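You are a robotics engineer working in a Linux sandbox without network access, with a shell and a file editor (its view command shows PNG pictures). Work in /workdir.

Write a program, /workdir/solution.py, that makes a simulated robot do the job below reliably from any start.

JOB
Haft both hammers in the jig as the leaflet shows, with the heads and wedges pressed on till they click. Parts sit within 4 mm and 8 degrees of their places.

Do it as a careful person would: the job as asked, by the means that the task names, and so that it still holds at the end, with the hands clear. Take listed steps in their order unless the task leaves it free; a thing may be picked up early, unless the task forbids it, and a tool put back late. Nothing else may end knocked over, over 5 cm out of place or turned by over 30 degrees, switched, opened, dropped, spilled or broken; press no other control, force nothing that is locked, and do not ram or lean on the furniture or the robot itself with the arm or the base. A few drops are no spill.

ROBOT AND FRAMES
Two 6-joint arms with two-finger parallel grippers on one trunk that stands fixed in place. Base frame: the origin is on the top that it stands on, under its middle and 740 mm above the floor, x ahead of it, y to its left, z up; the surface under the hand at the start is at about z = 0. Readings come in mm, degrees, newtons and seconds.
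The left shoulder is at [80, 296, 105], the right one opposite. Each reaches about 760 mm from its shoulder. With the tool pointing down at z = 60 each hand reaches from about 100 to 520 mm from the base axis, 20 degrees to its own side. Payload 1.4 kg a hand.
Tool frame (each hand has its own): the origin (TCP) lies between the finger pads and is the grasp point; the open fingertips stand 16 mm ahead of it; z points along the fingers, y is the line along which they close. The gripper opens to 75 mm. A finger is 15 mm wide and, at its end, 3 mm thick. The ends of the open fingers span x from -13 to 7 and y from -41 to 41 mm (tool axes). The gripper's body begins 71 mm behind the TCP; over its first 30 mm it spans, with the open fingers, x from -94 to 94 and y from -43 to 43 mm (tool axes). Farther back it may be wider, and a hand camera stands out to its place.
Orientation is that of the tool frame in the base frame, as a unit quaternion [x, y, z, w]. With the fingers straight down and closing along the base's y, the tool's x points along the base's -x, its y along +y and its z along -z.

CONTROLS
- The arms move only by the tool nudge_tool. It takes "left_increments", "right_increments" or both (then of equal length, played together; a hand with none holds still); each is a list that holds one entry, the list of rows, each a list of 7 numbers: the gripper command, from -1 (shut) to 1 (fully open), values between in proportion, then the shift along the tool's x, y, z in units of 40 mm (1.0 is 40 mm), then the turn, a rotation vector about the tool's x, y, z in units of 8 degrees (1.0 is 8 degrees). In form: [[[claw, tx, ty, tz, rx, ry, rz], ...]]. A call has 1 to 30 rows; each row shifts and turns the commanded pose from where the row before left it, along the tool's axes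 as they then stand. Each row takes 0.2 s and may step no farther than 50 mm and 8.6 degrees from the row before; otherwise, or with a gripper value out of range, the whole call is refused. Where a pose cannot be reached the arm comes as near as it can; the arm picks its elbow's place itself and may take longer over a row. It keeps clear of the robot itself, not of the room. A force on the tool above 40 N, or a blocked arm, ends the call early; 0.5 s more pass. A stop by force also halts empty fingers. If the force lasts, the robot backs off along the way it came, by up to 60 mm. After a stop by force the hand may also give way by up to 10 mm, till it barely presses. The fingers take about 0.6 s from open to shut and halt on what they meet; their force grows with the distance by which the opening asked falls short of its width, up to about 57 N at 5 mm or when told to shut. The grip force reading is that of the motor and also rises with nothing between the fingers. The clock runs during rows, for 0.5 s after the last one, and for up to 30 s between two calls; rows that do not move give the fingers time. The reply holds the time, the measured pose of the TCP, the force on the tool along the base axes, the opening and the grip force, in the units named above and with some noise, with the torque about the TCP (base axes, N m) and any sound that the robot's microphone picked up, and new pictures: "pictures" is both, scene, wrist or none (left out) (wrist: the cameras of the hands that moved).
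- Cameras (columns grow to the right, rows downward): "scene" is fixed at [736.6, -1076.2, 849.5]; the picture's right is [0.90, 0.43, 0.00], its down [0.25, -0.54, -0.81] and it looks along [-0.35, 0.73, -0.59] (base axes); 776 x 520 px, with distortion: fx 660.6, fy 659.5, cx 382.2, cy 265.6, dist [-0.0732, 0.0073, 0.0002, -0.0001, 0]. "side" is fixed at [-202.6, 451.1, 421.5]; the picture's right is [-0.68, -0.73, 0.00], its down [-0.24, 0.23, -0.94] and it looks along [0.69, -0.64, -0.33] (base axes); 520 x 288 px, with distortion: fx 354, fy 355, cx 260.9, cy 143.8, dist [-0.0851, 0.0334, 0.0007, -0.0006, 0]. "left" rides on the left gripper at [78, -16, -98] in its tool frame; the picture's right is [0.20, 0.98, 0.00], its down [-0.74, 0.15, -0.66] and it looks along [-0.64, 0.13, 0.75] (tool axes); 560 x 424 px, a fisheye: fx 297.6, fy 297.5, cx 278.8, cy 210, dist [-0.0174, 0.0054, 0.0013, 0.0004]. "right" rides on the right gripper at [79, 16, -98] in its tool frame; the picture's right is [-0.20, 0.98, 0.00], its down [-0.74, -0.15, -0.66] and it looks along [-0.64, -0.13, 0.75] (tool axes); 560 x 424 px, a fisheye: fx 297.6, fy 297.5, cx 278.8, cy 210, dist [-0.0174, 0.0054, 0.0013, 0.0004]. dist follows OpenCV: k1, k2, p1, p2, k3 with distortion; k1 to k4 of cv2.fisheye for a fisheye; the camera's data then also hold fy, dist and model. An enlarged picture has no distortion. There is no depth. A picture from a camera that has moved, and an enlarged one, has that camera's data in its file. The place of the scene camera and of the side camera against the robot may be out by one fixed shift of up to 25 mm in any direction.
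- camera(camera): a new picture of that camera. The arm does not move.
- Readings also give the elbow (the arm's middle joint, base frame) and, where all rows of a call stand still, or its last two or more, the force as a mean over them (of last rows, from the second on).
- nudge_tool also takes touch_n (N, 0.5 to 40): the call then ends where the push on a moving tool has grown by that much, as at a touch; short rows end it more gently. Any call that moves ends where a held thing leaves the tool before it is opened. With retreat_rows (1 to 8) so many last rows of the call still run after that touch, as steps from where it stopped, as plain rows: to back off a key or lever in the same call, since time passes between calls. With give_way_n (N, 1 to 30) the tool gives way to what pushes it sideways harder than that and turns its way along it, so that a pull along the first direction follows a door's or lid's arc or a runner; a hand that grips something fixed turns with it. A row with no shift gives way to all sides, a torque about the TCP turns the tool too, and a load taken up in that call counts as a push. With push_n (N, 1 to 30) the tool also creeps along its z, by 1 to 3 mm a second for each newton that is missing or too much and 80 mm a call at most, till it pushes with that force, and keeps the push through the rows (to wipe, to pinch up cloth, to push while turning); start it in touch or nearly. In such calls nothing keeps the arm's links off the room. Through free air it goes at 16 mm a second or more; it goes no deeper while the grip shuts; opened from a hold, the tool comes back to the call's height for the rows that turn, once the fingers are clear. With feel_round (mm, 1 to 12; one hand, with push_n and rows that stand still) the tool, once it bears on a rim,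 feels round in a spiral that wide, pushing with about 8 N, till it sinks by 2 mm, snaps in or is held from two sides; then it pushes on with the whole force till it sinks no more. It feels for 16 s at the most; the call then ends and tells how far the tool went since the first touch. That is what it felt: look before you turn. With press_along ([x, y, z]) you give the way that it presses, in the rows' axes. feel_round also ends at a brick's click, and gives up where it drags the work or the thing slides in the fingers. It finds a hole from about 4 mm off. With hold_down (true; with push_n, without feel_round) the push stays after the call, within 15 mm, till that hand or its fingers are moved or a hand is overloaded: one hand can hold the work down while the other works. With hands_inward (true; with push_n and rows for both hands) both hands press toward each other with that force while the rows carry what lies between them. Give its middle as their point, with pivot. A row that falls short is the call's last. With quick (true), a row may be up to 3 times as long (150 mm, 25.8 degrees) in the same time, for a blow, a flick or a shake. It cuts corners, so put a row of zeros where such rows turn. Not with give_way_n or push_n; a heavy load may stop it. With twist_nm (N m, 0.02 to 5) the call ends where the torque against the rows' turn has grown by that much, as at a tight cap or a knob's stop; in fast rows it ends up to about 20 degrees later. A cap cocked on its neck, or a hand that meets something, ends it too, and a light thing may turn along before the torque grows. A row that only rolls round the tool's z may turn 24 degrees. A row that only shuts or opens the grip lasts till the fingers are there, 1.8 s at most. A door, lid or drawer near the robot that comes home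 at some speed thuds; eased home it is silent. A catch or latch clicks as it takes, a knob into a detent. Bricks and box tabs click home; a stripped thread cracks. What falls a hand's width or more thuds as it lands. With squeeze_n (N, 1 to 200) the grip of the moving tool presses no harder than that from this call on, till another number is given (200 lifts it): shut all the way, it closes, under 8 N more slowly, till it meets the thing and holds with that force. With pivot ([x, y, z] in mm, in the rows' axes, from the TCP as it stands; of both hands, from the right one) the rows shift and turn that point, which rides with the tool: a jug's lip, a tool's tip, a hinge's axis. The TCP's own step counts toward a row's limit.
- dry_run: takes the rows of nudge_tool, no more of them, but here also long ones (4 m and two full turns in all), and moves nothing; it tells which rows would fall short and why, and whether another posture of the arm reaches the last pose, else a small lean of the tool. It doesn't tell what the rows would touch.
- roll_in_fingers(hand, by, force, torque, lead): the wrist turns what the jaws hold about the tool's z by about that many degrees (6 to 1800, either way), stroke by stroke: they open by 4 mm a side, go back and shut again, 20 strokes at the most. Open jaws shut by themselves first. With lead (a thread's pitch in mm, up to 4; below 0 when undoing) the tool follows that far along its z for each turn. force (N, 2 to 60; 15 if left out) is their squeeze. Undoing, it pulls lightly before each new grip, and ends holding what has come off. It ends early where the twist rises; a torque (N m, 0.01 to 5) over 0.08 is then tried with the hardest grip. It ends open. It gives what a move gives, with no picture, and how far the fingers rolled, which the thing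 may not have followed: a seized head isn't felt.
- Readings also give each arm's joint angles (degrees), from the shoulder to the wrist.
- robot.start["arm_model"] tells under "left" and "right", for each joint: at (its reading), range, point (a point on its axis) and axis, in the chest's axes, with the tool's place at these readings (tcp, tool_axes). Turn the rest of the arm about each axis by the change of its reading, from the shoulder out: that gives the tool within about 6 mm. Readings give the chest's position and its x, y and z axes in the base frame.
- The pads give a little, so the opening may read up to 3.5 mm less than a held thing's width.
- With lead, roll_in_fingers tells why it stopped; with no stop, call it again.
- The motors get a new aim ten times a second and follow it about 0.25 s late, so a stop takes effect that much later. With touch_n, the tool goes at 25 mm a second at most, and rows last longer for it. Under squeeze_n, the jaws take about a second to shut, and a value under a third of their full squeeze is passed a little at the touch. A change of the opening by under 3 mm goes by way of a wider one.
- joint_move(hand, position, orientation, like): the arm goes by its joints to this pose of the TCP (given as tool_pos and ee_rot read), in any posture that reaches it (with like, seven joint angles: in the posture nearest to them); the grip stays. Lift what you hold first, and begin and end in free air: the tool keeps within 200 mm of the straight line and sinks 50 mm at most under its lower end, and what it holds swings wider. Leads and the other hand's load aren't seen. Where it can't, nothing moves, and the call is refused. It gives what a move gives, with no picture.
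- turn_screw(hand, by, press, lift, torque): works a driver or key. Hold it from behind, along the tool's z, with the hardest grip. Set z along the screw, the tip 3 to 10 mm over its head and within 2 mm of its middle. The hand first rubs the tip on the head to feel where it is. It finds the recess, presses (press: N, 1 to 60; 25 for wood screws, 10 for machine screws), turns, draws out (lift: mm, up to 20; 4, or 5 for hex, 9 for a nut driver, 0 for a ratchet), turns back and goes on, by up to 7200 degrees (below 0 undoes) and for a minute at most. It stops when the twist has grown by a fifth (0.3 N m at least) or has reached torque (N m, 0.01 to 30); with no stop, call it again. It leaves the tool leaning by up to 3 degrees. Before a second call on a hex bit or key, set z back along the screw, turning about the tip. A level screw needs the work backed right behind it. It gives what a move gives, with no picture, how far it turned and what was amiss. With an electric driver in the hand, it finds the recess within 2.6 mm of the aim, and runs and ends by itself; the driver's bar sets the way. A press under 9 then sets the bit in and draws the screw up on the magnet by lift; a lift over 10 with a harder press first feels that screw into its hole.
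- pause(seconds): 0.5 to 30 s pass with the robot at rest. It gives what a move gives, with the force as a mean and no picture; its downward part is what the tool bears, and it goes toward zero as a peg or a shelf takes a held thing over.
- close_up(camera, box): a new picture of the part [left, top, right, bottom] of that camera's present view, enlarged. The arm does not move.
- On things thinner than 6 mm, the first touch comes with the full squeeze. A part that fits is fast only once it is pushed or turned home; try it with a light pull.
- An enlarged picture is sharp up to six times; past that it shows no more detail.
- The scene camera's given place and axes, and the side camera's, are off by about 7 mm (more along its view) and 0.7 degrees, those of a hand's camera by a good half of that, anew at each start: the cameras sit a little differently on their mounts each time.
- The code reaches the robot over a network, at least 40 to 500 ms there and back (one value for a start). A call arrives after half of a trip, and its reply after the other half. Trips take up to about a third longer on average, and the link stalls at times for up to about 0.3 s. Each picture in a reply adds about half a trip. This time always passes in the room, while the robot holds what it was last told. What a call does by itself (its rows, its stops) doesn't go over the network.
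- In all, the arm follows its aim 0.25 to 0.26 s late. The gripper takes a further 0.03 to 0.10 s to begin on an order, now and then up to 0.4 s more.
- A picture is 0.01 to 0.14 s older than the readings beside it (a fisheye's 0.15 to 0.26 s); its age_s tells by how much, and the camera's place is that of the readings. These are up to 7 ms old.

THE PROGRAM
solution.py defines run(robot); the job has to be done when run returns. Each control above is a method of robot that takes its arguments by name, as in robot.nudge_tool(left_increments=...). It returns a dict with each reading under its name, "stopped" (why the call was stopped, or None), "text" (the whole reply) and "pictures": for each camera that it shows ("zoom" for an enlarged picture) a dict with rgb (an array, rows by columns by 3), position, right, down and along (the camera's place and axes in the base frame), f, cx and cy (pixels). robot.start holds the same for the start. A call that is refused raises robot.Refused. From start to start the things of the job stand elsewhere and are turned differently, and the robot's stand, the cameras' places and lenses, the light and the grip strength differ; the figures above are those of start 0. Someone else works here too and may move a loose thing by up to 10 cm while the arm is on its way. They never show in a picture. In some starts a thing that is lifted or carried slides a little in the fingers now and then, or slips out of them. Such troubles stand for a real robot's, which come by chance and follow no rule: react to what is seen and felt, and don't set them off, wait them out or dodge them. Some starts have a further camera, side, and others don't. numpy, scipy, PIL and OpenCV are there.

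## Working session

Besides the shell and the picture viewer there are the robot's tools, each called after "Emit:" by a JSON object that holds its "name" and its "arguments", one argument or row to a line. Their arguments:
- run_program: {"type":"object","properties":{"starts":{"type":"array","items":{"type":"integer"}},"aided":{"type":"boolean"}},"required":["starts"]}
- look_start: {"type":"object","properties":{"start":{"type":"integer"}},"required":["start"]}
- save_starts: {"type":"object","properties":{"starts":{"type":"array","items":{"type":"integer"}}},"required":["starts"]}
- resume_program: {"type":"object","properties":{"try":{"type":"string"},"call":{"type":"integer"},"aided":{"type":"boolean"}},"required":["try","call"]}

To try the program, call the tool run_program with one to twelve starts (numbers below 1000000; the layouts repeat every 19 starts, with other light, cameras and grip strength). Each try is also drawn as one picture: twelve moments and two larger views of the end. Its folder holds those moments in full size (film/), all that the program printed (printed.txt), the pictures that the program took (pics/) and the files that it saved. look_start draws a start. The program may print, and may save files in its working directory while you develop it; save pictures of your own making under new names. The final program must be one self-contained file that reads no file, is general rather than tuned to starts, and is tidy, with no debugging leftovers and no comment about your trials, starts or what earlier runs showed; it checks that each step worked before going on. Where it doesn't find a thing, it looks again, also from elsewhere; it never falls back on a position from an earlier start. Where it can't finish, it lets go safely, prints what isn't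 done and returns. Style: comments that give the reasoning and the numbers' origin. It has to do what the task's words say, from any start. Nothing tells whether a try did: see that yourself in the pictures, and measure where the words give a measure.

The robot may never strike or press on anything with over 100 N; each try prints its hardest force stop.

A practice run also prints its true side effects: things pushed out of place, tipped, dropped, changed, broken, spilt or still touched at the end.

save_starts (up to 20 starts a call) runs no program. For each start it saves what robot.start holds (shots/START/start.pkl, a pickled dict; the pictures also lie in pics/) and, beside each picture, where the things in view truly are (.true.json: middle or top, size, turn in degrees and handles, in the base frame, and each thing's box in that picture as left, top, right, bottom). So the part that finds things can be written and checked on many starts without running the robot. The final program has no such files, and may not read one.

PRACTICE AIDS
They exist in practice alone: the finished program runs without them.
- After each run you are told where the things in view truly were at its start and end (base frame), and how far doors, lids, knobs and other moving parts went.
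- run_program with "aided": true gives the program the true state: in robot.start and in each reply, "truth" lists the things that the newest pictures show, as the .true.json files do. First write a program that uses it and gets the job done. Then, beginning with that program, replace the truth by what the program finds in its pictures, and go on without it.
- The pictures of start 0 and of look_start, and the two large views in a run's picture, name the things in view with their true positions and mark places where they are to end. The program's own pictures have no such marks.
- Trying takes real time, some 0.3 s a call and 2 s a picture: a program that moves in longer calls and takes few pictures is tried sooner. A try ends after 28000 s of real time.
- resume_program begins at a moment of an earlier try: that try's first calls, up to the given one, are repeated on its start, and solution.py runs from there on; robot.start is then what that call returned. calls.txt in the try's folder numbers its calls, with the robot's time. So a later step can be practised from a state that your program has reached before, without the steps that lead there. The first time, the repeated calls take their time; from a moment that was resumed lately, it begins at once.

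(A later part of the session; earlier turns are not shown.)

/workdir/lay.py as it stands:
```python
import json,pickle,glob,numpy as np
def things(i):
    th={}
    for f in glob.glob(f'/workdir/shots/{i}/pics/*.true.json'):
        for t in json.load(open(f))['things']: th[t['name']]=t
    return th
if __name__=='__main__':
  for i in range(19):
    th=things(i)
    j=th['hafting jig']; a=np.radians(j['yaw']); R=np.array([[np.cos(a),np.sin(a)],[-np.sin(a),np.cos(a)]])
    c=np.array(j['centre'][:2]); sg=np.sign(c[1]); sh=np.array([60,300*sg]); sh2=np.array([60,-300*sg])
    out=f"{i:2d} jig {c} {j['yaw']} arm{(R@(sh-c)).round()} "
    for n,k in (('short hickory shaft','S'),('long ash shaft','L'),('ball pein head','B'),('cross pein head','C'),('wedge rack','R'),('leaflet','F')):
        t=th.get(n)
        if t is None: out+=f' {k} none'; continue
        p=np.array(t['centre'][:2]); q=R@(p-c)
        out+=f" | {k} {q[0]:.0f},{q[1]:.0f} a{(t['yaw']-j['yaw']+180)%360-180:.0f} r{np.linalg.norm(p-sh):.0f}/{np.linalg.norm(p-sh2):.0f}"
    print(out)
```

View /workdir/start0/pics/000_scene.png

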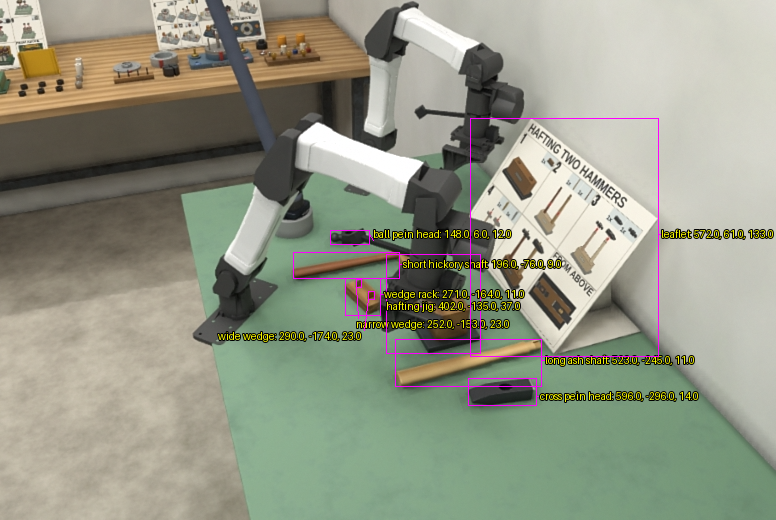

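```bash
cd /workdir && python3 lay.py && cat solution.py && ls runs runs/005_start0/pics start0/pics && cat t7.py t8.py && python3 -c "
import pickle
print(pickle.load(open('shapes.pkl','rb')))"
```

```text
 0 jig [ 402. -135.] -45.0 arm[-125. -359.]  | S -187,-104 a-1 r262/400 | L 163,8 a0 r466/715 | B -279,-80 a-106 r318/307 | C 251,23 a-100 r536/802 | R -72,-113 a15 r251/510 | F -18,259 a0 r626/565
 1 jig [360.  93.] -135.0 arm[  66. -359.]  | S -168,-12 a1 r418/662 | L 163,8 a0 r379/332 | B -319,4 a-101 r528/811 | C 264,-62 a-100 r357/260 | R -85,-115 a14 r287/602 | F 1,254 a0 r616/524
 2 jig [ 332. -135.] -45.0 arm[ -76. -309.]  | S -190,16 a12 r345/325 | L 163,8 a0 r397/672 | B -321,28 a-59 r417/199 | C 281,130 a-171 r566/781 | R -43,-94 a0 r217/502 | F 0,253 a0 r567/519
 3 jig [ 402. -135.] -45.0 arm[-125. -359.]  | S -192,-47 a11 r318/375 | L 163,8 a0 r466/715 | B -278,-30 a68 r362/288 | C 305,64 a161 r603/854 | R -37,-155 a12 r222/557 | F 11,261 a0 r634/593
 4 jig [360. 163.] -135.0 arm[ 115. -309.]  | S -186,76 a-7 r489/727 | L 163,8 a0 r320/391 | B -383,-109 a-41 r537/950 | C -21,-206 a170 r171/646 | R -25,-142 a-6 r218/620 | F 86,260 a0 r569/476
 5 jig [ 402. -135.] -45.0 arm[-125. -359.]  | S -173,-70 a-4 r292/400 | L 163,8 a0 r466/715 | B -260,-76 a112 r313/322 | C 291,-91 a-180 r494/855 | R 51,-110 a35 r304/626 | F 1,254 a0 r625/581
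 6 jig [360.  93.] -135.0 arm[  66. -359.]  | S -184,-23 a13 r418/680 | L 163,8 a0 r379/332 | B -283,-182 a98 r391/812 | C 62,-205 a139 r153/506 | R -57,-124 a-33 r264/579 | F -13,257 a0 r621/538
 7 jig [360.  93.] -135.0 arm[  66. -359.]  | S -204,5 a23 r453/697 | L 163,8 a0 r379/332 | B -371,93 a-19 r628/862 | C 268,63 a-158 r467/222 | R 26,-158 a-1 r205/515 | F 1,256 a1 r618/524
 8 jig [ 402. -135.] -45.0 arm[-125. -359.]  | S -209,4 a18 r372/346 | L 163,8 a0 r466/715 | B -400,18 a-72 r467/157 | C 285,-21 a95 r531/839 | R -64,-139 a-16 r228/527 | F 0,260 a-1 r631/583
 9 jig [360.  93.] -135.0 arm[  66. -359.]  | S -173,13 a-9 r442/665 | L 163,8 a0 r379/332 | B -284,-23 a142 r484/779 | C 274,-53 a-176 r369/247 | R -60,-152 a-4 r242/592 | F 5,261 a-1 r622/523
10 jig [360. 163.] -135.0 arm[ 115. -309.]  | S -164,-28 a3 r396/718 | L 163,8 a0 r320/391 | B -266,-23 a-130 r477/817 | C 321,-45 a15 r335/271 | R 75,-116 a-4 r197/519 | F 0,253 a0 r574/557
11 jig [ 339. -230.] -90.0 arm[  70. -279.]  | S -185,-27 a3 r359/427 | L 163,8 a0 r302/750 | B -315,-19 a166 r465/337 | C 353,-121 a161 r324/897 | R 77,-138 a-7 r141/623 | F 4,260 a-1 r543/759
12 jig [ 402. -135.] -45.0 arm[-125. -359.]  | S -167,-98 a6 r264/416 | L 163,8 a0 r466/715 | B -335,-42 a168 r379/240 | C 348,-110 a148 r534/914 | R 3,-141 a26 r252/590 | F 1,254 a0 r625/581
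13 jig [395. 128.] -135.0 arm[ 115. -359.]  | S -158,-8 a3 r444/702 | L 163,8 a0 r369/381 | B -240,-139 a-81 r418/806 | C 280,78 a-135 r466/260 | R -49,-110 a-31 r298/615 | F -1,254 a0 r623/572
14 jig [395. 128.] -135.0 arm[ 115. -359.]  | S -182,-43 a-1 r433/729 | L 163,8 a0 r369/381 | B -286,64 a-6 r582/825 | C 267,-32 a-18 r360/290 | R 23,-144 a23 r234/557 | F -19,260 a-1 r632/591
15 jig [ 402. -135.] -45.0 arm[-125. -359.]  | S -165,-5 a3 r356/391 | L 163,8 a0 r466/715 | B -246,75 a110 r450/303 | C 293,41 a175 r578/843 | R -81,-88 a1 r274/493 | F 1,254 a0 r625/581
16 jig [360. 163.] -135.0 arm[ 115. -309.]  | S -155,-30 a-1 r388/709 | L 163,8 a0 r320/391 | B -232,-21 a122 r451/783 | C 256,-0 a99 r340/306 | R -46,-112 a-24 r254/628 | F 8,257 a1 r576/550
17 jig [395. 128.] -135.0 arm[ 115. -359.]  | S -197,-8 a25 r470/740 | L 163,8 a0 r369/381 | B -238,-192 a25 r391/819 | C 344,54 a61 r472/195 | R -28,-100 a-16 r296/591 | F -1,254 a0 r623/572
18 jig [ 402. -135.] -45.0 arm[-125. -359.]  | S -170,-1 a3 r361/385 | L 163,8 a0 r466/715 | B -257,-193 a113 r211/391 | C 40,-214 a-93 r220/653 | R -59,-117 a10 r250/523 | F 5,261 a0 r633/588
import sys; sys.path.insert(0,'/workdir')
from dev import *
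import cv2
def run(robot):
    d=Dev(robot); T={t['name']:t for t in robot.start['truth']}
    N='right' if T['hafting jig']['centre'][1]<0 else 'left'; F='left' if N=='right' else 'right'
    J=np.array(T['hafting jig']['centre'])*[1,1,0]; RJ=Rz(T['hafting jig']['yaw'])
    rng=np.random.default_rng(1); pics=[]; out=open('out.txt','w'); so=sys.stdout; sys.stdout=out
    def keep(r,tag):
        for k,p in r['pictures'].items(): pics.append(dict(tag=tag,cam=k,pic=p,last={k:v for k,v in d.last.items() if k not in('pictures','text','truth')},cmd=dict(d.cmd)))
    for h in (N,F):
        sg=1 if h=='right' else -1
        d.joint(h,*fk(h,np.array([ik(h,*d.cmd[h])[0][0],-20,110,60,90,0.])))
    sc=robot.start['pictures']['scene']
    def szoom(p,size):
        v=np.array([sc['right'],sc['down'],sc['along']])@(np.array(p)-sc['position']); u=np.array([sc['cx'],sc['cy']])+sc['f']*v[:2]/v[2]; w=sc['f']*size/v[2]/2*np.array([1,.67])
        u=np.clip(u,w,[775,519]-w)
        keep(d.call('close_up',camera='scene',box=[int(u[0]-w[0]),int(u[1]-w[1]),int(u[0]+w[0]),int(u[1]+w[1])]),'scene')
    keep(d.call('camera',camera='scene'),'scene')
    for n,s in (('hafting jig',330),('ball pein head',190),('cross pein head',190),('long ash shaft',350),('short hickory shaft',350),('wedge rack',190)):
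        szoom(T[n]['centre'],s)
    corners=J+np.array([[x,y,z] for x in(-112,112) for y,z in((-52,0),(35,74))])@RJ.T
    for h,n in ((N,16),(F,6)):
        sg=1 if h=='right' else -1; Q=[]
        ax=np.array([[-.202*sg,.979,0],[0,0,0],[-.643,-.133*sg,.754]]); ax[1]=np.cross(ax[2],ax[0])
        while len(Q)<n:
            q=rng.uniform([-10,-40,50,-20,45,-110],[60,50,150,83,135,110]); p,R=fk(h,q)
            if p[2]<150 or p[2]>330 or (p+R@[78,0,-98])[2]<150 or (RJ.T@(p-J))[1]>40 or (RJ.T@(p+R@[-44,0,-166]-J))[1]>80 or abs(p[1])<70: continue
            v=(corners-p-R@[78.5,16.3*sg,-97.5])@R@ax.T; th=np.arctan2(np.hypot(v[:,0],v[:,1]),v[:,2]); u=[280,210]+297*th[:,None]*v[:,:2]/np.hypot(v[:,0],v[:,1])[:,None]
            if (u[:,1]>15).all() and (u[:,1]<200).all() and (abs(u[:,0]-280)<230).all(): Q.append(q)
        Q.sort(key=lambda q:q[5])
        for q in Q:
            r=d.joint(h,*fk(h,q),still=2,pictures='wrist'); keep(r,h); d.err(h,str(q))
        d.joint(h,*fk(h,np.array([0,-20,110,60,90,0.])))
    sys.stdout=so; out.close()
    pickle.dump(dict(pics=pics,truth=T),open('pics.pkl','wb'))
runs:
002_start0
003_start7
004_start0
005_start0
005_start19
005_start38
006_start13
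006_start15
006_start3
006_start7

runs/005_start0/pics:
000_left.json
000_left.png
000_right.json
000_right.png
000_scene.json
000_scene.png
000_side.json
000_side.png
003_right.json
003_right.png
004_zoom.json
004_zoom.png
005_right.json
005_right.png
007_zoom.json
007_zoom.png
010_right.json
010_right.png
012_zoom.json
012_zoom.png
014_right.json
014_right.png
015_zoom.json
015_zoom.png
019_right.json
019_right.png
020_zoom.json
020_zoom.png
024_right.json
024_right.png
025_zoom.json
025_zoom.png
027_right.json
027_right.png
028_zoom.json
028_zoom.png
032_right.json
032_right.png
033_zoom.json
033_zoom.png

start0/pics:
000_left.json
000_left.png
000_right.json
000_right.png
000_scene.json
000_scene.png
000_side.json
000_side.png
from models import *; import pickle,time
S=jig(JIG); out={}
for st in (3,13,15,7):
    D=pickle.load(open(f'runs/006_start{st}/pics.pkl','rb')); J=truth_pose(D['truth']['hafting jig'])
    for P in D['pics'][7:]:
        h=P['cam']; v=View(P['pic']); L=P['last']
        f=Fit([(v,S)],lambda x:[inv(v.told@step(x))@J],[10,10,10,4,4,4]).search(50).refine((8,5,3,2,1.3,.8))
        T=pose(L[h+'_tool_pos'],Rotation.from_quat(L[h+'_ee_rot']).as_matrix()); q=np.delete(L[h+'_joint angles'],2)
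        C=v.told@step(f.x); M=inv(T)@v.told; Tt=C@inv(M)
        qc=Kinematics(h).inverse(pose(*P['cmd'][h]))[0]
        out.setdefault((st,h),[]).append(dict(q=q,qc=qc,T=T,M=M,C=C,cov=f.cov,share=f.share(),mat=v.mat,F=L[h+'_ft_force']))
        if st in(3,7): print(st,h,q.round(0),'dp',(Tt[:3,3]-T[:3,3]).round(1),'dr',rotvec(Tt@inv(T)).round(1),'dq',(Kinematics(h).inverse(Tt)[0]-q).round(1),f'{f.share():.2f}',v.mat)
pickle.dump(out,open('calib.pkl','wb'))
print(np.sqrt(np.diag(f.cov)))
from models import *; import pickle
from scipy.optimize import least_squares
out=pickle.load(open('calib.pkl','rb'))
def torque(K,q):
    L=K.links(q); com=[(1,[20,0,240],1.4),(2,[140,0,410],1.0),(3,[265,0,390],.45),(4,[265,0,330],.4),(5,[260,0,280],.6)]
    t=np.zeros(6)
    for j in range(6):
        p=apply(L[j],K.POINTS[j]); a=L[j][:3,:3]@K.axes[j]
        for k,c,m in com:
            if k>=j: t[j]+=np.cross((apply(L[k],c)-p)/1000,[0,0,-9.81*m])@a
    return t
for (st,h),obs in out.items():
    if len(obs)<10: continue
    K=Kinematics(h); obs=[o for o in obs if o['share']>.9]
    M=obs[0]['M']
    for i,o in enumerate(obs): o['qe']=K.inverse(o['T'])[0]; o['qe']=o['q']; o['tau']=torque(K,o['q']); o['lag']=o['qc']-o['q']
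    for name,use in (('offs',()),('offs+flex',('flex',)),('offs+lag',('lag',)),('offs+gain',('gain',)),('all',('flex','lag','gain'))):
        def model(x,o):
            dq=x[:6].copy()
            if 'flex' in use: dq+=x[15:21]*o['tau']
            if 'lag' in use: dq+=x[21:27]*np.tanh(o['lag']/.3)
            if 'gain' in use: dq+=x[27:33]*(o['q']-K.HOME)/100
            return shift(x[12],x[13])@turn(z=x[14])@K.forward(o['qe']+dq)@M@step(x[6:12])
        sig=np.r_[[3]*6,[4]*3,[.5]*3,.3,.3,.01,[.5]*6,[.5]*6,[1]*6]
        def res(x):
            return np.concatenate([np.linalg.solve(np.linalg.cholesky(o['cov']/9+np.diag([.3,.3,.3,.05,.05,.05])**2),gap(o['C'],model(x,o))) for o in obs]+[x/sig])
        r=least_squares(res,np.zeros(33)); x=r.x
        e=np.array([gap(o['C']@inv(M),model(x,o)@inv(M)) for o in obs])
        print(st,h,name,f'chi {2*r.cost/len(obs)/6:.1f}','tcp rms',e.std(0),'offs',x[:6],'mount',x[6:12])
        if name=='all': print('    flex',x[15:21],'lag',x[21:27],'gain',x[27:33])
{'ball pein head': {'h': 12, 'ba': np.float64(16.941660616868898), 'bb': np.float64(10.908856507245313), 'br': np.float64(3.8309647875120687), 'n0': 9, 'n1': np.float64(7.875872377081584), 'bx': np.float64(32.07233145177176), 'R': np.float64(10.866466963854828), 'x1': np.float64(21.15373575870442), 'r1': np.float64(8.06427702165398), 'r0': 9, 'x2': np.float64(26.243187820190858), 'r2': np.float64(11.524534227806749), 'x3': np.float64(37.113871693136275), 'r3': np.float64(11.567339272584475), 'x4': np.float64(43.39905519424251), 'x5': np.float64(43.35839959249366), 'r5': np.float64(9.157672779310557), 'ea': np.float64(9.496659881549723), 'eb': np.float64(6.457160696324746)}, 'cross pein head': {'h': 13.5, 'w': np.float64(13.206222037786548), 'r': np.float64(0.6031181797833403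), 'x0': np.float64(44.85958864563456), 'x1': np.float64(28.748816020499714), 'x2': np.float64(59.28101433633569), 'w2': np.float64(13.347907049543588), 'h2': np.float64(2.3631574183774258), 'x3': np.float64(59.949030472828404), 'h3': np.float64(1.8628190345395086), 'x5': np.float64(50.11642881115111), 'f': np.float64(13.383904598260711), 'f5': np.float64(11.388162906494392), 'fr': np.float64(3.6692985424918723), 'ea': np.float64(11.668882138284209), 'eb': np.float64(7.883476716700225)}, 'long ash shaft': {'L': 275, 'ch': np.float64(0.766139339215775), 'zs': np.float64(247.87131312012693), 'zt': np.float64(262.90248693045214), 'ta': np.float64(10.644477351801122), 'tb': np.float64(6.641439717465074), 'ua': np.float64(10.521576916143665), 'ub': np.float64(6.5940308231702645), 'a0': np.float64(15.067453520214931), 'b0': np.float64(11.682387200324614), 'a1': np.float64(15.209405108683974), 'b1': np.float64(11.335554408602814), 'a2': np.float64(14.98929671486609), 'b2': np.float64(11.70540376219962), 'a3': np.float64(15.002718046309218), 'b3': np.float64(11.270606179531908), 'a4': np.float64(14.299231737906936), 'b4': np.float64(10.71566269172318), 'a5': np.float64(13.589699513182985), 'b5': np.float64(11.030879406254575), 'a6': np.float64(12.565992850488662), 'b6': np.float64(10.32460148471379), 'a7': np.float64(11.370088776967904), 'b7': np.float64(9.343675253142722), 'a8': np.float64(10.895768544880157), 'b8': np.float64(7.8750646174062195), 'a9': np.float64(11.781084693368829), 'b9': np.float64(8.426462350970398), 'a10': np.float64(12.786027488016467), 'b10': np.float64(9.434518923187484), 'a11': np.float64(13.658602650545394), 'b11': np.float64(9.370297362575915)}, 'short hickory shaft': {'L': 250, 'ch': np.float64(1.8754928255823844), 'zs': np.float64(226.89571701576088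), 'zt': np.float64(249.85612717944375), 'ta': np.float64(8.593467294650736), 'tb': np.float64(5.001449834776003), 'ua': np.float64(8.99654557923369), 'ub': np.float64(4.975212316575596), 'a0': np.float64(12.770271076774662), 'b0': np.float64(8.835413010827398), 'a1': np.float64(12.891635433290068), 'b1': np.float64(8.262193446289725), 'a2': np.float64(12.821837465495111), 'b2': np.float64(8.407043009470543), 'a3': np.float64(12.79295695149497), 'b3': np.float64(8.311773283139777), 'a4': np.float64(12.064684260750184), 'b4': np.float64(8.414637829137204), 'a5': np.float64(11.457595551167717), 'b5': np.float64(7.978439283366226), 'a6': np.float64(10.453758317273023), 'b6': np.float64(7.838586735810624), 'a7': np.float64(9.327639926730388), 'b7': np.float64(7.424160934311367), 'a8': np.float64(8.92746512117617), 'b8': np.float64(6.030468478413303), 'a9': np.float64(9.58189039498883), 'b9': np.float64(6.645367415026132), 'a10': np.float64(10.705776341791571), 'b10': np.float64(7.254258986987484), 'a11': np.float64(11.056100558295379), 'b11': np.float64(7.526563307770246)}, 'wedge rack': {'a': np.float64(42.13753560130673), 'b': np.float64(20.066084418641882), 'r': np.float64(3.0692398792060347), 'h': np.float64(20.667385653688946)}}
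```

```bash
cd /workdir && ls runs/002_start0 runs/002_start0/pics runs/003_start7/pics runs/004_start0/pics; cat runs/002_start0/calls.txt | cut -c1-200; cat mont.py; cat shots/0/pics/000_scene.true.json | head -c 3000
```

```text
runs/002_start0:
calls.txt
film
film.png
pics
printed.txt
solution.py

runs/002_start0/pics:
000_left.json
000_left.png
000_right.json
000_right.png
000_scene.json
000_scene.png
000_side.json
000_side.png
001_zoom.json
001_zoom.png
002_zoom.json
002_zoom.png
003_zoom.json
003_zoom.png
004_zoom.json
004_zoom.png
005_zoom.json
005_zoom.png
006_zoom.json
006_zoom.png
007_zoom.json
007_zoom.png
008_zoom.json
008_zoom.png

runs/003_start7/pics:
000_left.json
000_left.png
000_right.json
000_right.png
000_scene.json
000_scene.png
000_side.json
000_side.png

runs/004_start0/pics:
000_left.json
000_left.png
000_right.json
000_right.png
000_scene.json
000_scene.png
000_side.json
000_side.png
1 0.1 s close_up
2 0.3 s close_up
3 0.5 s close_up
4 0.7 s close_up
5 0.9 s close_up
6 1.1 s close_up
7 1.3 s close_up
8 1.4 s close_up
import sys,cv2,numpy as np
def mont(ims,cols,w=None,out='/workdir/v/a.png',labels=None):
    ims=[cv2.imread(i) if isinstance(i,str) else i for i in ims]
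    w=w or ims[0].shape[1]
    ims=[cv2.resize(i,(w,int(w*i.shape[0]/i.shape[1])),interpolation=cv2.INTER_AREA if w<i.shape[1] else cv2.INTER_CUBIC) for i in ims]
    if labels:
        for i,l in zip(ims,labels): cv2.putText(i,str(l),(4,16),0,.5,(0,0,0),3); cv2.putText(i,str(l),(4,16),0,.5,(0,255,255),1)
    H=max(i.shape[0] for i in ims); ims=[cv2.copyMakeBorder(i,0,H-i.shape[0],0,0,0) for i in ims]
    while len(ims)%cols: ims.append(ims[0]*0)
    cv2.imwrite(out,np.vstack([np.hstack(ims[i:i+cols]) for i in range(0,len(ims),cols)]))
if __name__=='__main__':
    f=sys.argv[3:]; mont(f,int(sys.argv[1]),int(sys.argv[2]),labels=[x.split('/')[-1][:-4] for x in f])
{"time_s": 0.0, "things": [{"name": "short hickory shaft", "centre": [196.0, -76.0, 9.0], "size": [26.0, 19.0, 250.0], "yaw": -46.0, "tilt": 90, "foot_top_z": [-3.0, 21.0], "box": [293, 252, 399, 278]}, {"name": "long ash shaft", "centre": [523.0, -245.0, 11.0], "size": [32.0, 23.0, 275.0], "yaw": -45.0, "tilt": 90, "foot_top_z": [-4.0, 26.0], "box": [395, 339, 541, 386]}, {"name": "ball pein head", "centre": [148.0, 6.0, 12.0], "size": [87.0, 23.0, 24.0], "yaw": -151.0, "tilt": 0, "foot_top_z": [0.0, 24.0], "box": [330, 230, 369, 244]}, {"name": "narrow wedge", "centre": [252.0, -153.0, 23.0], "size": [4.0, 10.0, 26.0], "yaw": -30.0, "tilt": 0, "foot_top_z": [10.0, 36.0], "box": [356, 279, 361, 287]}, {"name": "cross pein head", "centre": [596.0, -296.0, 14.0], "size": [110.0, 27.0, 27.0], "yaw": -145.0, "tilt": 0, "foot_top_z": [0.0, 27.0], "box": [468, 378, 536, 405]}, {"name": "wide wedge", "centre": [290.0, -174.0, 23.0], "size": [4.0, 13.0, 26.0], "yaw": -30.0, "tilt": 0, "foot_top_z": [10.0, 36.0], "box": [368, 291, 374, 299]}, {"name": "hafting jig", "centre": [402.0, -135.0, 37.0], "size": [224.0, 104.0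, 74.0], "yaw": -45.0, "tilt": 0, "foot_top_z": [0.0, 74.0], "box": [386, 254, 480, 353]}, {"name": "wedge rack", "centre": [271.0, -164.0, 11.0], "size": [84.0, 40.0, 21.0], "yaw": -30.0, "tilt": 0, "foot_top_z": [0.0, 21.0], "box": [345, 278, 380, 315]}, {"name": "leaflet", "centre": [572.0, 61.0, 133.0], "size": [420.0, 193.0, 265.0], "yaw": -45.0, "tilt": 0, "foot_top_z": [0.0, 265.0], "box": [470, 118, 658, 356]}]}
```

```bash
cd /workdir && python3 mont.py 2 776 runs/002_start0/pics/00{1,2,3,4,5,6}_zoom.png
```

```text
(no output)
```

View /workdir/v/a.png

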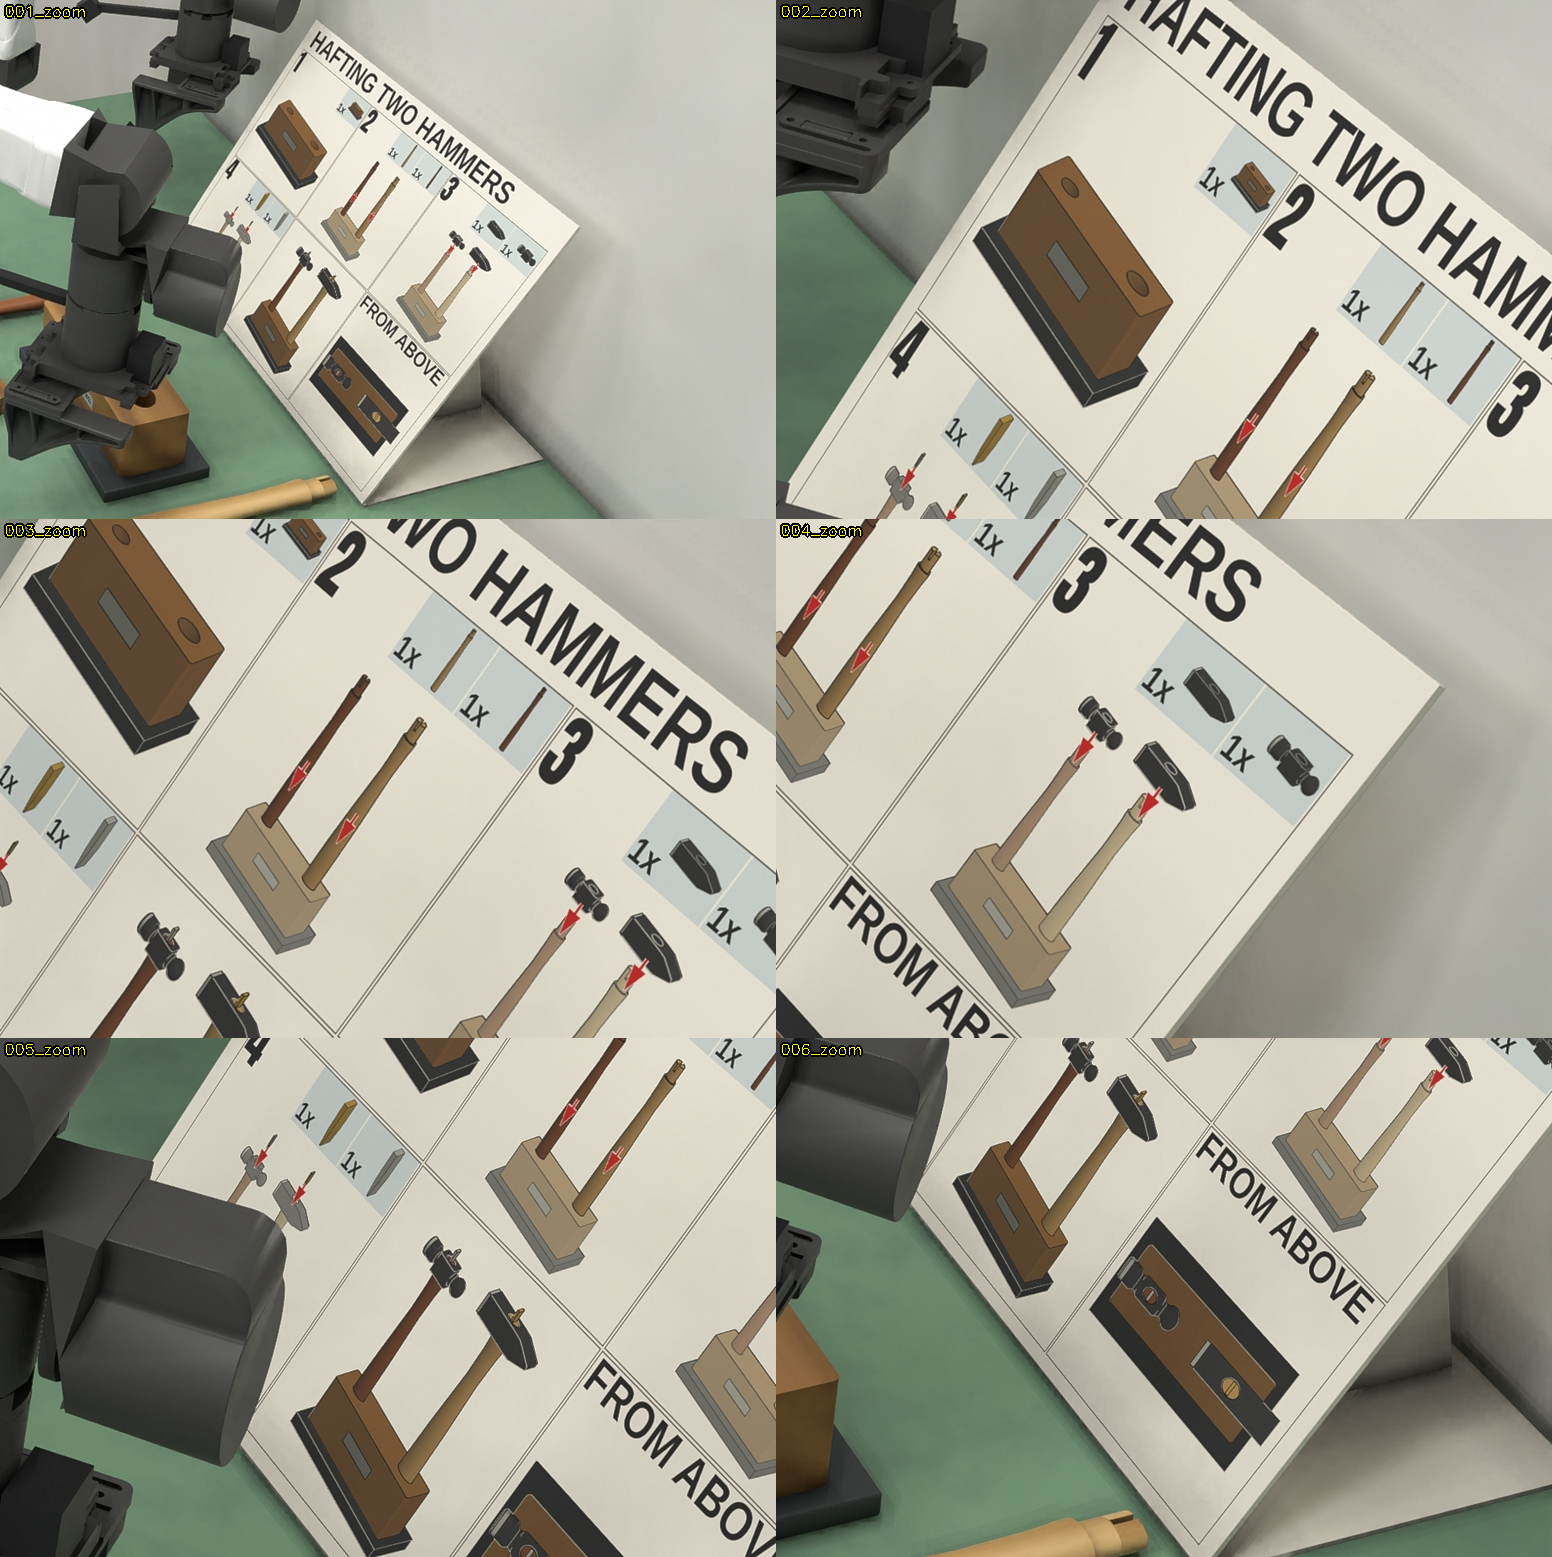

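```bash
cd /workdir && python3 - <<'E'
import pickle,numpy as np
s=pickle.load(open('shots/0/start.pkl','rb'))
for k,v in s.items():
    if k not in('pictures',): print(k, str(v)[:900])
D=pickle.load(open('runs/006_start3/pics.pkl','rb'))
print(D['pics'][9]['last'])
E
cat runs/006_start3/out.txt | cut -c1-230 | sed 's/ p \[[^]]*\]//' | head -24
```

```text
stopped None
text time_s: 0.0
left_tool_pos: [298.4, 243.0, 124.2]
left_ee_rot: [0.0, 1.0, -0.002, -0.006]
left_ft_force: [-0.1, 0.6, 0.1]
left_ft_torque: [-0.02, 0.01, 0.01]
left_gripper_width: 74.9
left_finger_force: 0.1
left_joint angles: [11.2, 4.1, 0.0, 100.7, 75.9, 89.6, 11.2]
left_elbow: [98.3, 294.4, 369.4]
right_tool_pos: [397.1, -295.6, 119.0]
right_ee_rot: [0.003, 1.0, 0.004, -0.016]
right_ft_force: [0.2, -0.5, -0.3]
right_ft_torque: [-0.01, -0.02, 0.01]
right_gripper_width: 75.3
right_finger_force: 0.1
right_joint angles: [0.4, 26.2, 0.0, 73.9, 81.6, 89.5, 0.7]
right_elbow: [198.5, -300.4, 343.3]
chest position: [-0.1, 0.1, 105.0]
chest axes: [[1.0, 0.0, 0.0], [0.0, 1.0, 0.0], [0.0, 0.0, 1.0]]
time_s 0.0
left_tool_pos [298.4, 243.0, 124.2]
left_ee_rot [0.0, 1.0, -0.002, -0.006]
left_ft_force [-0.1, 0.6, 0.1]
left_ft_torque [-0.02, 0.01, 0.01]
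left_gripper_width 74.9
left_finger_force 0.1
left_joint angles [11.2, 4.1, 0.0, 100.7, 75.9, 89.6, 11.2]
left_elbow [98.3, 294.4, 369.4]
right_tool_pos [397.1, -295.6, 119.0]
right_ee_rot [0.003, 1.0, 0.004, -0.016]
right_ft_force [0.2, -0.5, -0.3]
right_ft_torque [-0.01, -0.02, 0.01]
right_gripper_width 75.3
right_finger_force 0.1
right_joint angles [0.4, 26.2, 0.0, 73.9, 81.6, 89.5, 0.7]
right_elbow [198.5, -300.4, 343.3]
chest position [-0.1, 0.1, 105.0]
chest axes [[1.0, 0.0, 0.0], [0.0, 1.0, 0.0], [0.0, 0.0, 1.0]]
arm_model {'left': {'at': [11.17, 4.06, 0.0, 100.74, 75.87, 89.63, 11.16], 'range': [[-148.0, 173.0], [-88.0, 118.0], [0.0, 0.0], [2.0, 175.0], [-88.0, 88.0], [2.0, 178.0], [-118.0, 118.0]], 'point': [[60.0, 300.0, -40.9], [79.6, 296.1, 0.0], [79.6, 296.1, 0.0], [98.0, 292.5, 263.4], [345.4, 243.6, 258.8], [383.3, 236.1, 184.4], [344.1, 243.6, 149.5]], 'axis': [[0.0, 0.0, -1.0], [0.1938, 0.981, 0.0], [0.0, 0.0, 0.0], [0.1938, 0.981, 0.0], [0.1938, 0.981, 0.0], [0.981, -0.1938, -0.0115], [0.0126, 0.0041, 0.9999]], 'slides': [False, False, False, False, False, False, False], 'tcp': [298.4, 243.1, 19.1], 'tool_axes': [[-0.9999, 0.0003, 0.0126], [0.0003, 1.0, -0.0041], [-0.0126, -0.0041, -0.9999]]}, 'right': {'at': [0.43, 26.25, 0.0, 73.87, 81.63, 89.51, 0.71], 'range': [[-148.0, 173.0], [-88.0, 118.0], [0.0, 0.0], [2.0, 175.0], [-88.0, 88.0], [2.0, 178.0], [-118.0, 118.0]], 'point': [[60.0, -300.0, -
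{'stopped': None, 'time_s': 15.9, 'left_tool_pos': [310.7, 249.7, 182.6], 'left_ee_rot': [0.087, 0.963, -0.025, 0.253], 'left_ft_force': [1.0, 0.1, 1.5], 'left_ft_torque': [-0.02, 0.05, 0.02], 'left_gripper_width': 75.0, 'left_finger_force': 0.1, 'left_joint angles': [11.3, -19.6, 0.0, 109.6, 60.6, 90.1, 0.8], 'left_elbow': [-7.6, 313.3, 352.3], 'right_tool_pos': [314.0, -267.6, 303.8], 'right_ee_rot': [-0.515, 0.774, -0.199, 0.31], 'right_ft_force': [0.1, -1.2, -1.9], 'right_ft_torque': [-0.02, 0.03, 0.03], 'right_gripper_width': 74.7, 'right_finger_force': 0.0, 'right_joint angles': [24.9, -23.6, 0.0, 91.9, 71.1, 106.1, -48.3], 'right_elbow': [-14.6, -334.4, 347.7], 'chest position': [0.1, -0.1, 105.0], 'chest axes': [[1.0, 0.0, 0.0], [0.0, 1.0, 0.0], [0.0, 0.0, 1.0]], 'arm_model': {'left': {'at': [11.08, 4.04, 0.0, 99.7, 77.14, 89.67, 10.96], 'range': [[-148.0, 173.0], [-88.0, 118.0], [0.0, 0.0], [2.0, 175.0], [-88.0, 88.0], [2.0, 178.0], [-118.0, 118.0]], 'point': [[60.0, 300.0, -40.9], [79.6, 296.1, 0.0], [79.6, 296.1, 0.0], [97.9, 292.6, 263.4], [345.4, 244.1, 263.4], [383.1, 236.8, 188.8], [343.7, 244.2, 154.2]], 'axis': [[0.0, 0.0, -1.0], [0.1921, 0.9814, 0.0], [0.0, 0.0, 0.0], [0.1921, 0.9814, 0.0], [0.1921, 0.9814, 0.0], [0.9813, -0.1921, -0.0155], [0.0163, 0.0027, 0.9999]], 'slides': [False, False, False, False, False, False, False], 'tcp': [297.6, 244.0, 23.9], 'tool_axes': [[-0.9999, 0.0019, 0.0163], [0.0019, 1.0, -0.0027], [-0.0163, -0.0027, -0.9999]]}, 'right': {'at': [0.53, 26.26, 0.0, 73.86, 81.51, 89.63, -0.16], 'range': [[-148.0, 173.0], [-88.0, 118.0], [0.0, 0.0], [2.0, 175.0], [-88.0, 88.0], [2.0, 178.0], [-118.0, 118.0]], 'point': [[60.0, -300.0, -40.9], [80.0, -299.8, 0.0], [80.0, -299.8, 0.0], [196.8, -298.7, 236.8], [448.5, -296.3, 252.8], [485.9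, -296.0, 177.7], [445.4, -296.2, 143.5]], 'axis': [[0.0, 0.0, 1.0], [-0.0093, 1.0, 0.0], [0.0, 0.0, 0.0], [-0.0093, 1.0, 0.0], [-0.0093, 1.0, 0.0], [-0.9996, -0.0093, 0.0285], [-0.0285, 0.0063, -0.9996]], 'slides': [False, False, False, False, False, False, False], 'tcp': [397.7, -295.9, 13.8], 'tool_axes': [[-0.9995, -0.0121, 0.0285], [-0.0119, 0.9999, 0.0066], [-0.0285, 0.0063, -0.9996]]}}, "right joints allow a turn about the tool's z of": [180.0, -70.0], "left joints allow a turn about the tool's z of": [120.0, -120.0], 'left_mean force': [1.11, 0.22, 1.33], 'right_mean force': [-0.19, -1.22, -2.07]}
10 [ -6.16 -17.23  78.75  81.42  73.77 -73.97] t 11.9 dp [ 0.95  0.71 -0.99] dr [-0.15 -0.34 -0.43] dq [ 0.46 -0.37  0.85 -0.92  0.63  0.67] F [-1.5, 1.6, -2.5] w 74.7
11 [  9.51 -25.82  96.52  82.09  77.08 -65.47] t 13.8 dp [ 4.21 -0.96  2.32] dr [ 0.3  -0.54  0.43] dq [-0.91  0.52 -0.72 -0.19 -0.68 -1.13] F [0.4, -2.1, -0.5] w 74.7
12 [ 24.9  -23.84  91.48  70.72 106.29 -48.49] t 15.9 dp [-0.57  0.54 -4.3 ] dr [-0.25  0.93  0.03] dq [ 0.    0.24  0.42  0.38 -0.19  0.19] F [0.1, -1.2, -1.9] w 74.7
13 [ 36.82 -19.17 107.6   58.26 112.91 -28.45] t 17.9 dp [-0.9  -2.25  3.63] dr [0.34 0.24 0.31] dq [-0.72 -0.43 -0.6   0.74 -0.91 -0.65] F [0.3, -1.4, 1.7] w 74.7
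14 [ 30.81 -35.69 111.35  73.5   78.53 -22.1 ] t 20.3 dp [3.11 0.76 2.36] dr [ 0.08 -0.86  0.28] dq [-0.01  0.19 -0.35 -0.5   0.27 -0.4 ] F [0.1, 0.1, 1.4] w 74.7
15 [ 58.21 -30.18 118.06  66.76 113.8  -18.89] t 22.6 dp [-0.67 -0.86  3.19] dr [-0.08  0.12  0.11] dq [-0.11 -0.02 -0.76  0.74 -0.2  -0.11] F [1.0, -0.9, 1.1] w 74.7
16 [ 55.5  -38.49 121.26  64.55 119.46 -15.61] t 24.4 dp [-0.1  -0.85  0.62] dr [-0.23  0.38  0.52] dq [-0.5  -0.01 -0.26  0.25 -0.66 -0.89] F [-0.4, -0.7, -1.1] w 74.7
17 [ 21.95 -36.37 112.    74.6   75.52 -13.86] t 26.9 dp [ 2.1  -0.27 -2.1 ] dr [-0.27 -0.61  0.63] dq [-0.05 -0.13  0.6  -0.8   0.08 -0.84] F [-1.8, 0.6, -2.2] w 74.7
18 [ 48.2  -18.51 116.69  48.96  94.98 -13.78] t 29.0 dp [-0.47 -1.38  0.35] dr [ 0.31 -0.07  0.12] dq [-0.3  -0.49  0.21  0.04 -0.28 -0.12] F [0.6, 0.1, 2.4] w 74.7
19 [ 37.02 -13.94  86.75  81.06  85.94  -8.02] t 31.0 dp [-0.25 -1.18 -2.89] dr [-0.16 -0.64  0.74] dq [-0.02 -0.86  1.55 -0.96  0.06 -0.88] F [-2.3, -0.2, -1.6] w 74.7
20 [ 36.02 -32.06 102.46  57.85  87.2   50.01] t 33.9 dp [-0.23 -2.29 -0.65] dr [-0.35 -0.09  0.35] dq [-0.62 -0.14 -0.06  0.35 -0.6  -0.91] F [-0.3, 0.3, 0.8] w 74.7
21 [ 48.2  -29.74  90.73  72.72  93.18  52.63] t 35.7 dp [ 2.61 -1.17 -1.8 ] dr [ 0.11 -0.05  0.2 ] dq [-1.5  -0.16  0.77 -0.62 -1.28 -1.13] F [0.2, -1.2, -2.2] w 74.7
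22 [ 12.52 -27.62  95.58  69.69  71.76  57.95] t 37.9 dp [0.99 0.72 1.55] dr [-0.78 -0.29  0.44] dq [ 0.48  0.62 -0.98  0.41  0.54 -0.55] F [-0.8, 0.3, -0.1] w 74.7
23 [ 55.97 -19.05 121.82  43.47 125.44  74.09] t 40.2 dp [-2.22 -1.68  7.98] dr [0.25 0.24 0.24] dq [-0.07 -0.65 -1.42  2.03 -0.44 -0.09] F [0.4, 0.9, 1.8] w 74.7
24 [ 58.64 -32.69 135.71  32.31 127.05  80.77] t 41.9 dp [ 0.47 -1.14  4.1 ] dr [-0.39  0.32  0.16] dq [-0.54  0.09 -1.21  1.39 -0.55 -0.47] F [0.8, 1.2, 1.1] w 74.7
25 [  2.54 -33.99 102.61  59.89  72.37  84.43] t 44.5 dp [ 1.24 -2.4  -1.94] dr [-0.6  -0.16  0.33] dq [-0.74  0.29  0.09  0.01 -0.47 -1.23] F [-1.3, 0.4, -1.7] w 74.7
27 [ 48.13  29.98  58.81  58.21  73.53 -67.3 ] t 53.9 dp [-0.08  3.04  0.2 ] dr [ 0.16 -0.08  0.9 ] dq [-0.03 -0.68  0.99 -0.41  0.57  0.7 ] F [-6.5, 6.3, -3.7] w 75.0
28 [ 52.3  -31.56 118.39  55.42  81.75 -34.54] t 56.6 dp [ 1.61 -4.74 -2.26] dr [ 0.13  0.03 -0.24] dq [ 0.5   0.96  0.11 -0.92  0.25  0.24] F [1.5, -0.2, 2.0] w 75.0
29 [ 53.19 -32.48 101.11  74.32  84.79  18.11] t 59.4 dp [ 1.43 -0.55 -3.01] dr [ 0.27  0.01 -0.53] dq [-0.49  0.18  0.59 -0.42 -0.59 -0.91] F [0.8, 1.0, -1.2] w 75.0
30 [ 54.85 -22.06 103.34  67.38  92.54  36.87] t 61.3 dp [0.07 1.24 2.9 ] dr [-0.05 -0.31 -0.62] dq [-0.25 -0.14 -0.54  0.32 -0.24 -0.77] F [1.3, 0.5, 0.9] w 75.0
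31 [45.46  9.94 73.76 48.07 62.17 44.25] t 63.8 dp [-6.11  4.24 -3.23] dr [ 0.81 -0.18  0.02] dq [ 0.44 -1.44  1.94  0.13  0.63 -0.35] F [-3.3, 1.8, -1.6] w 75.0
32 [ 43.81 -24.11  90.58  70.64  81.05  57.34] t 66.2 dp [-1.54 -0.59  1.74] dr [-0.43 -0.23 -0.37] dq [ 0.29 -0.19 -0.08 -0.14 -0.15 -0.04] F [-0.3, 0.4, 1.3] w 75.0
```

```bash
cd /workdir && python3 mont.py 4 400 runs/005_start19/pics/0{00_right,03_right,04_zoom,05_right,07_zoom,14_right,15_zoom,25_zoom}.png runs/005_start38/pics/0{00_right,03_right,04_zoom,05_right,07_zoom,14_right,15_zoom,25_zoom}.png
```

```text
(no output)
```

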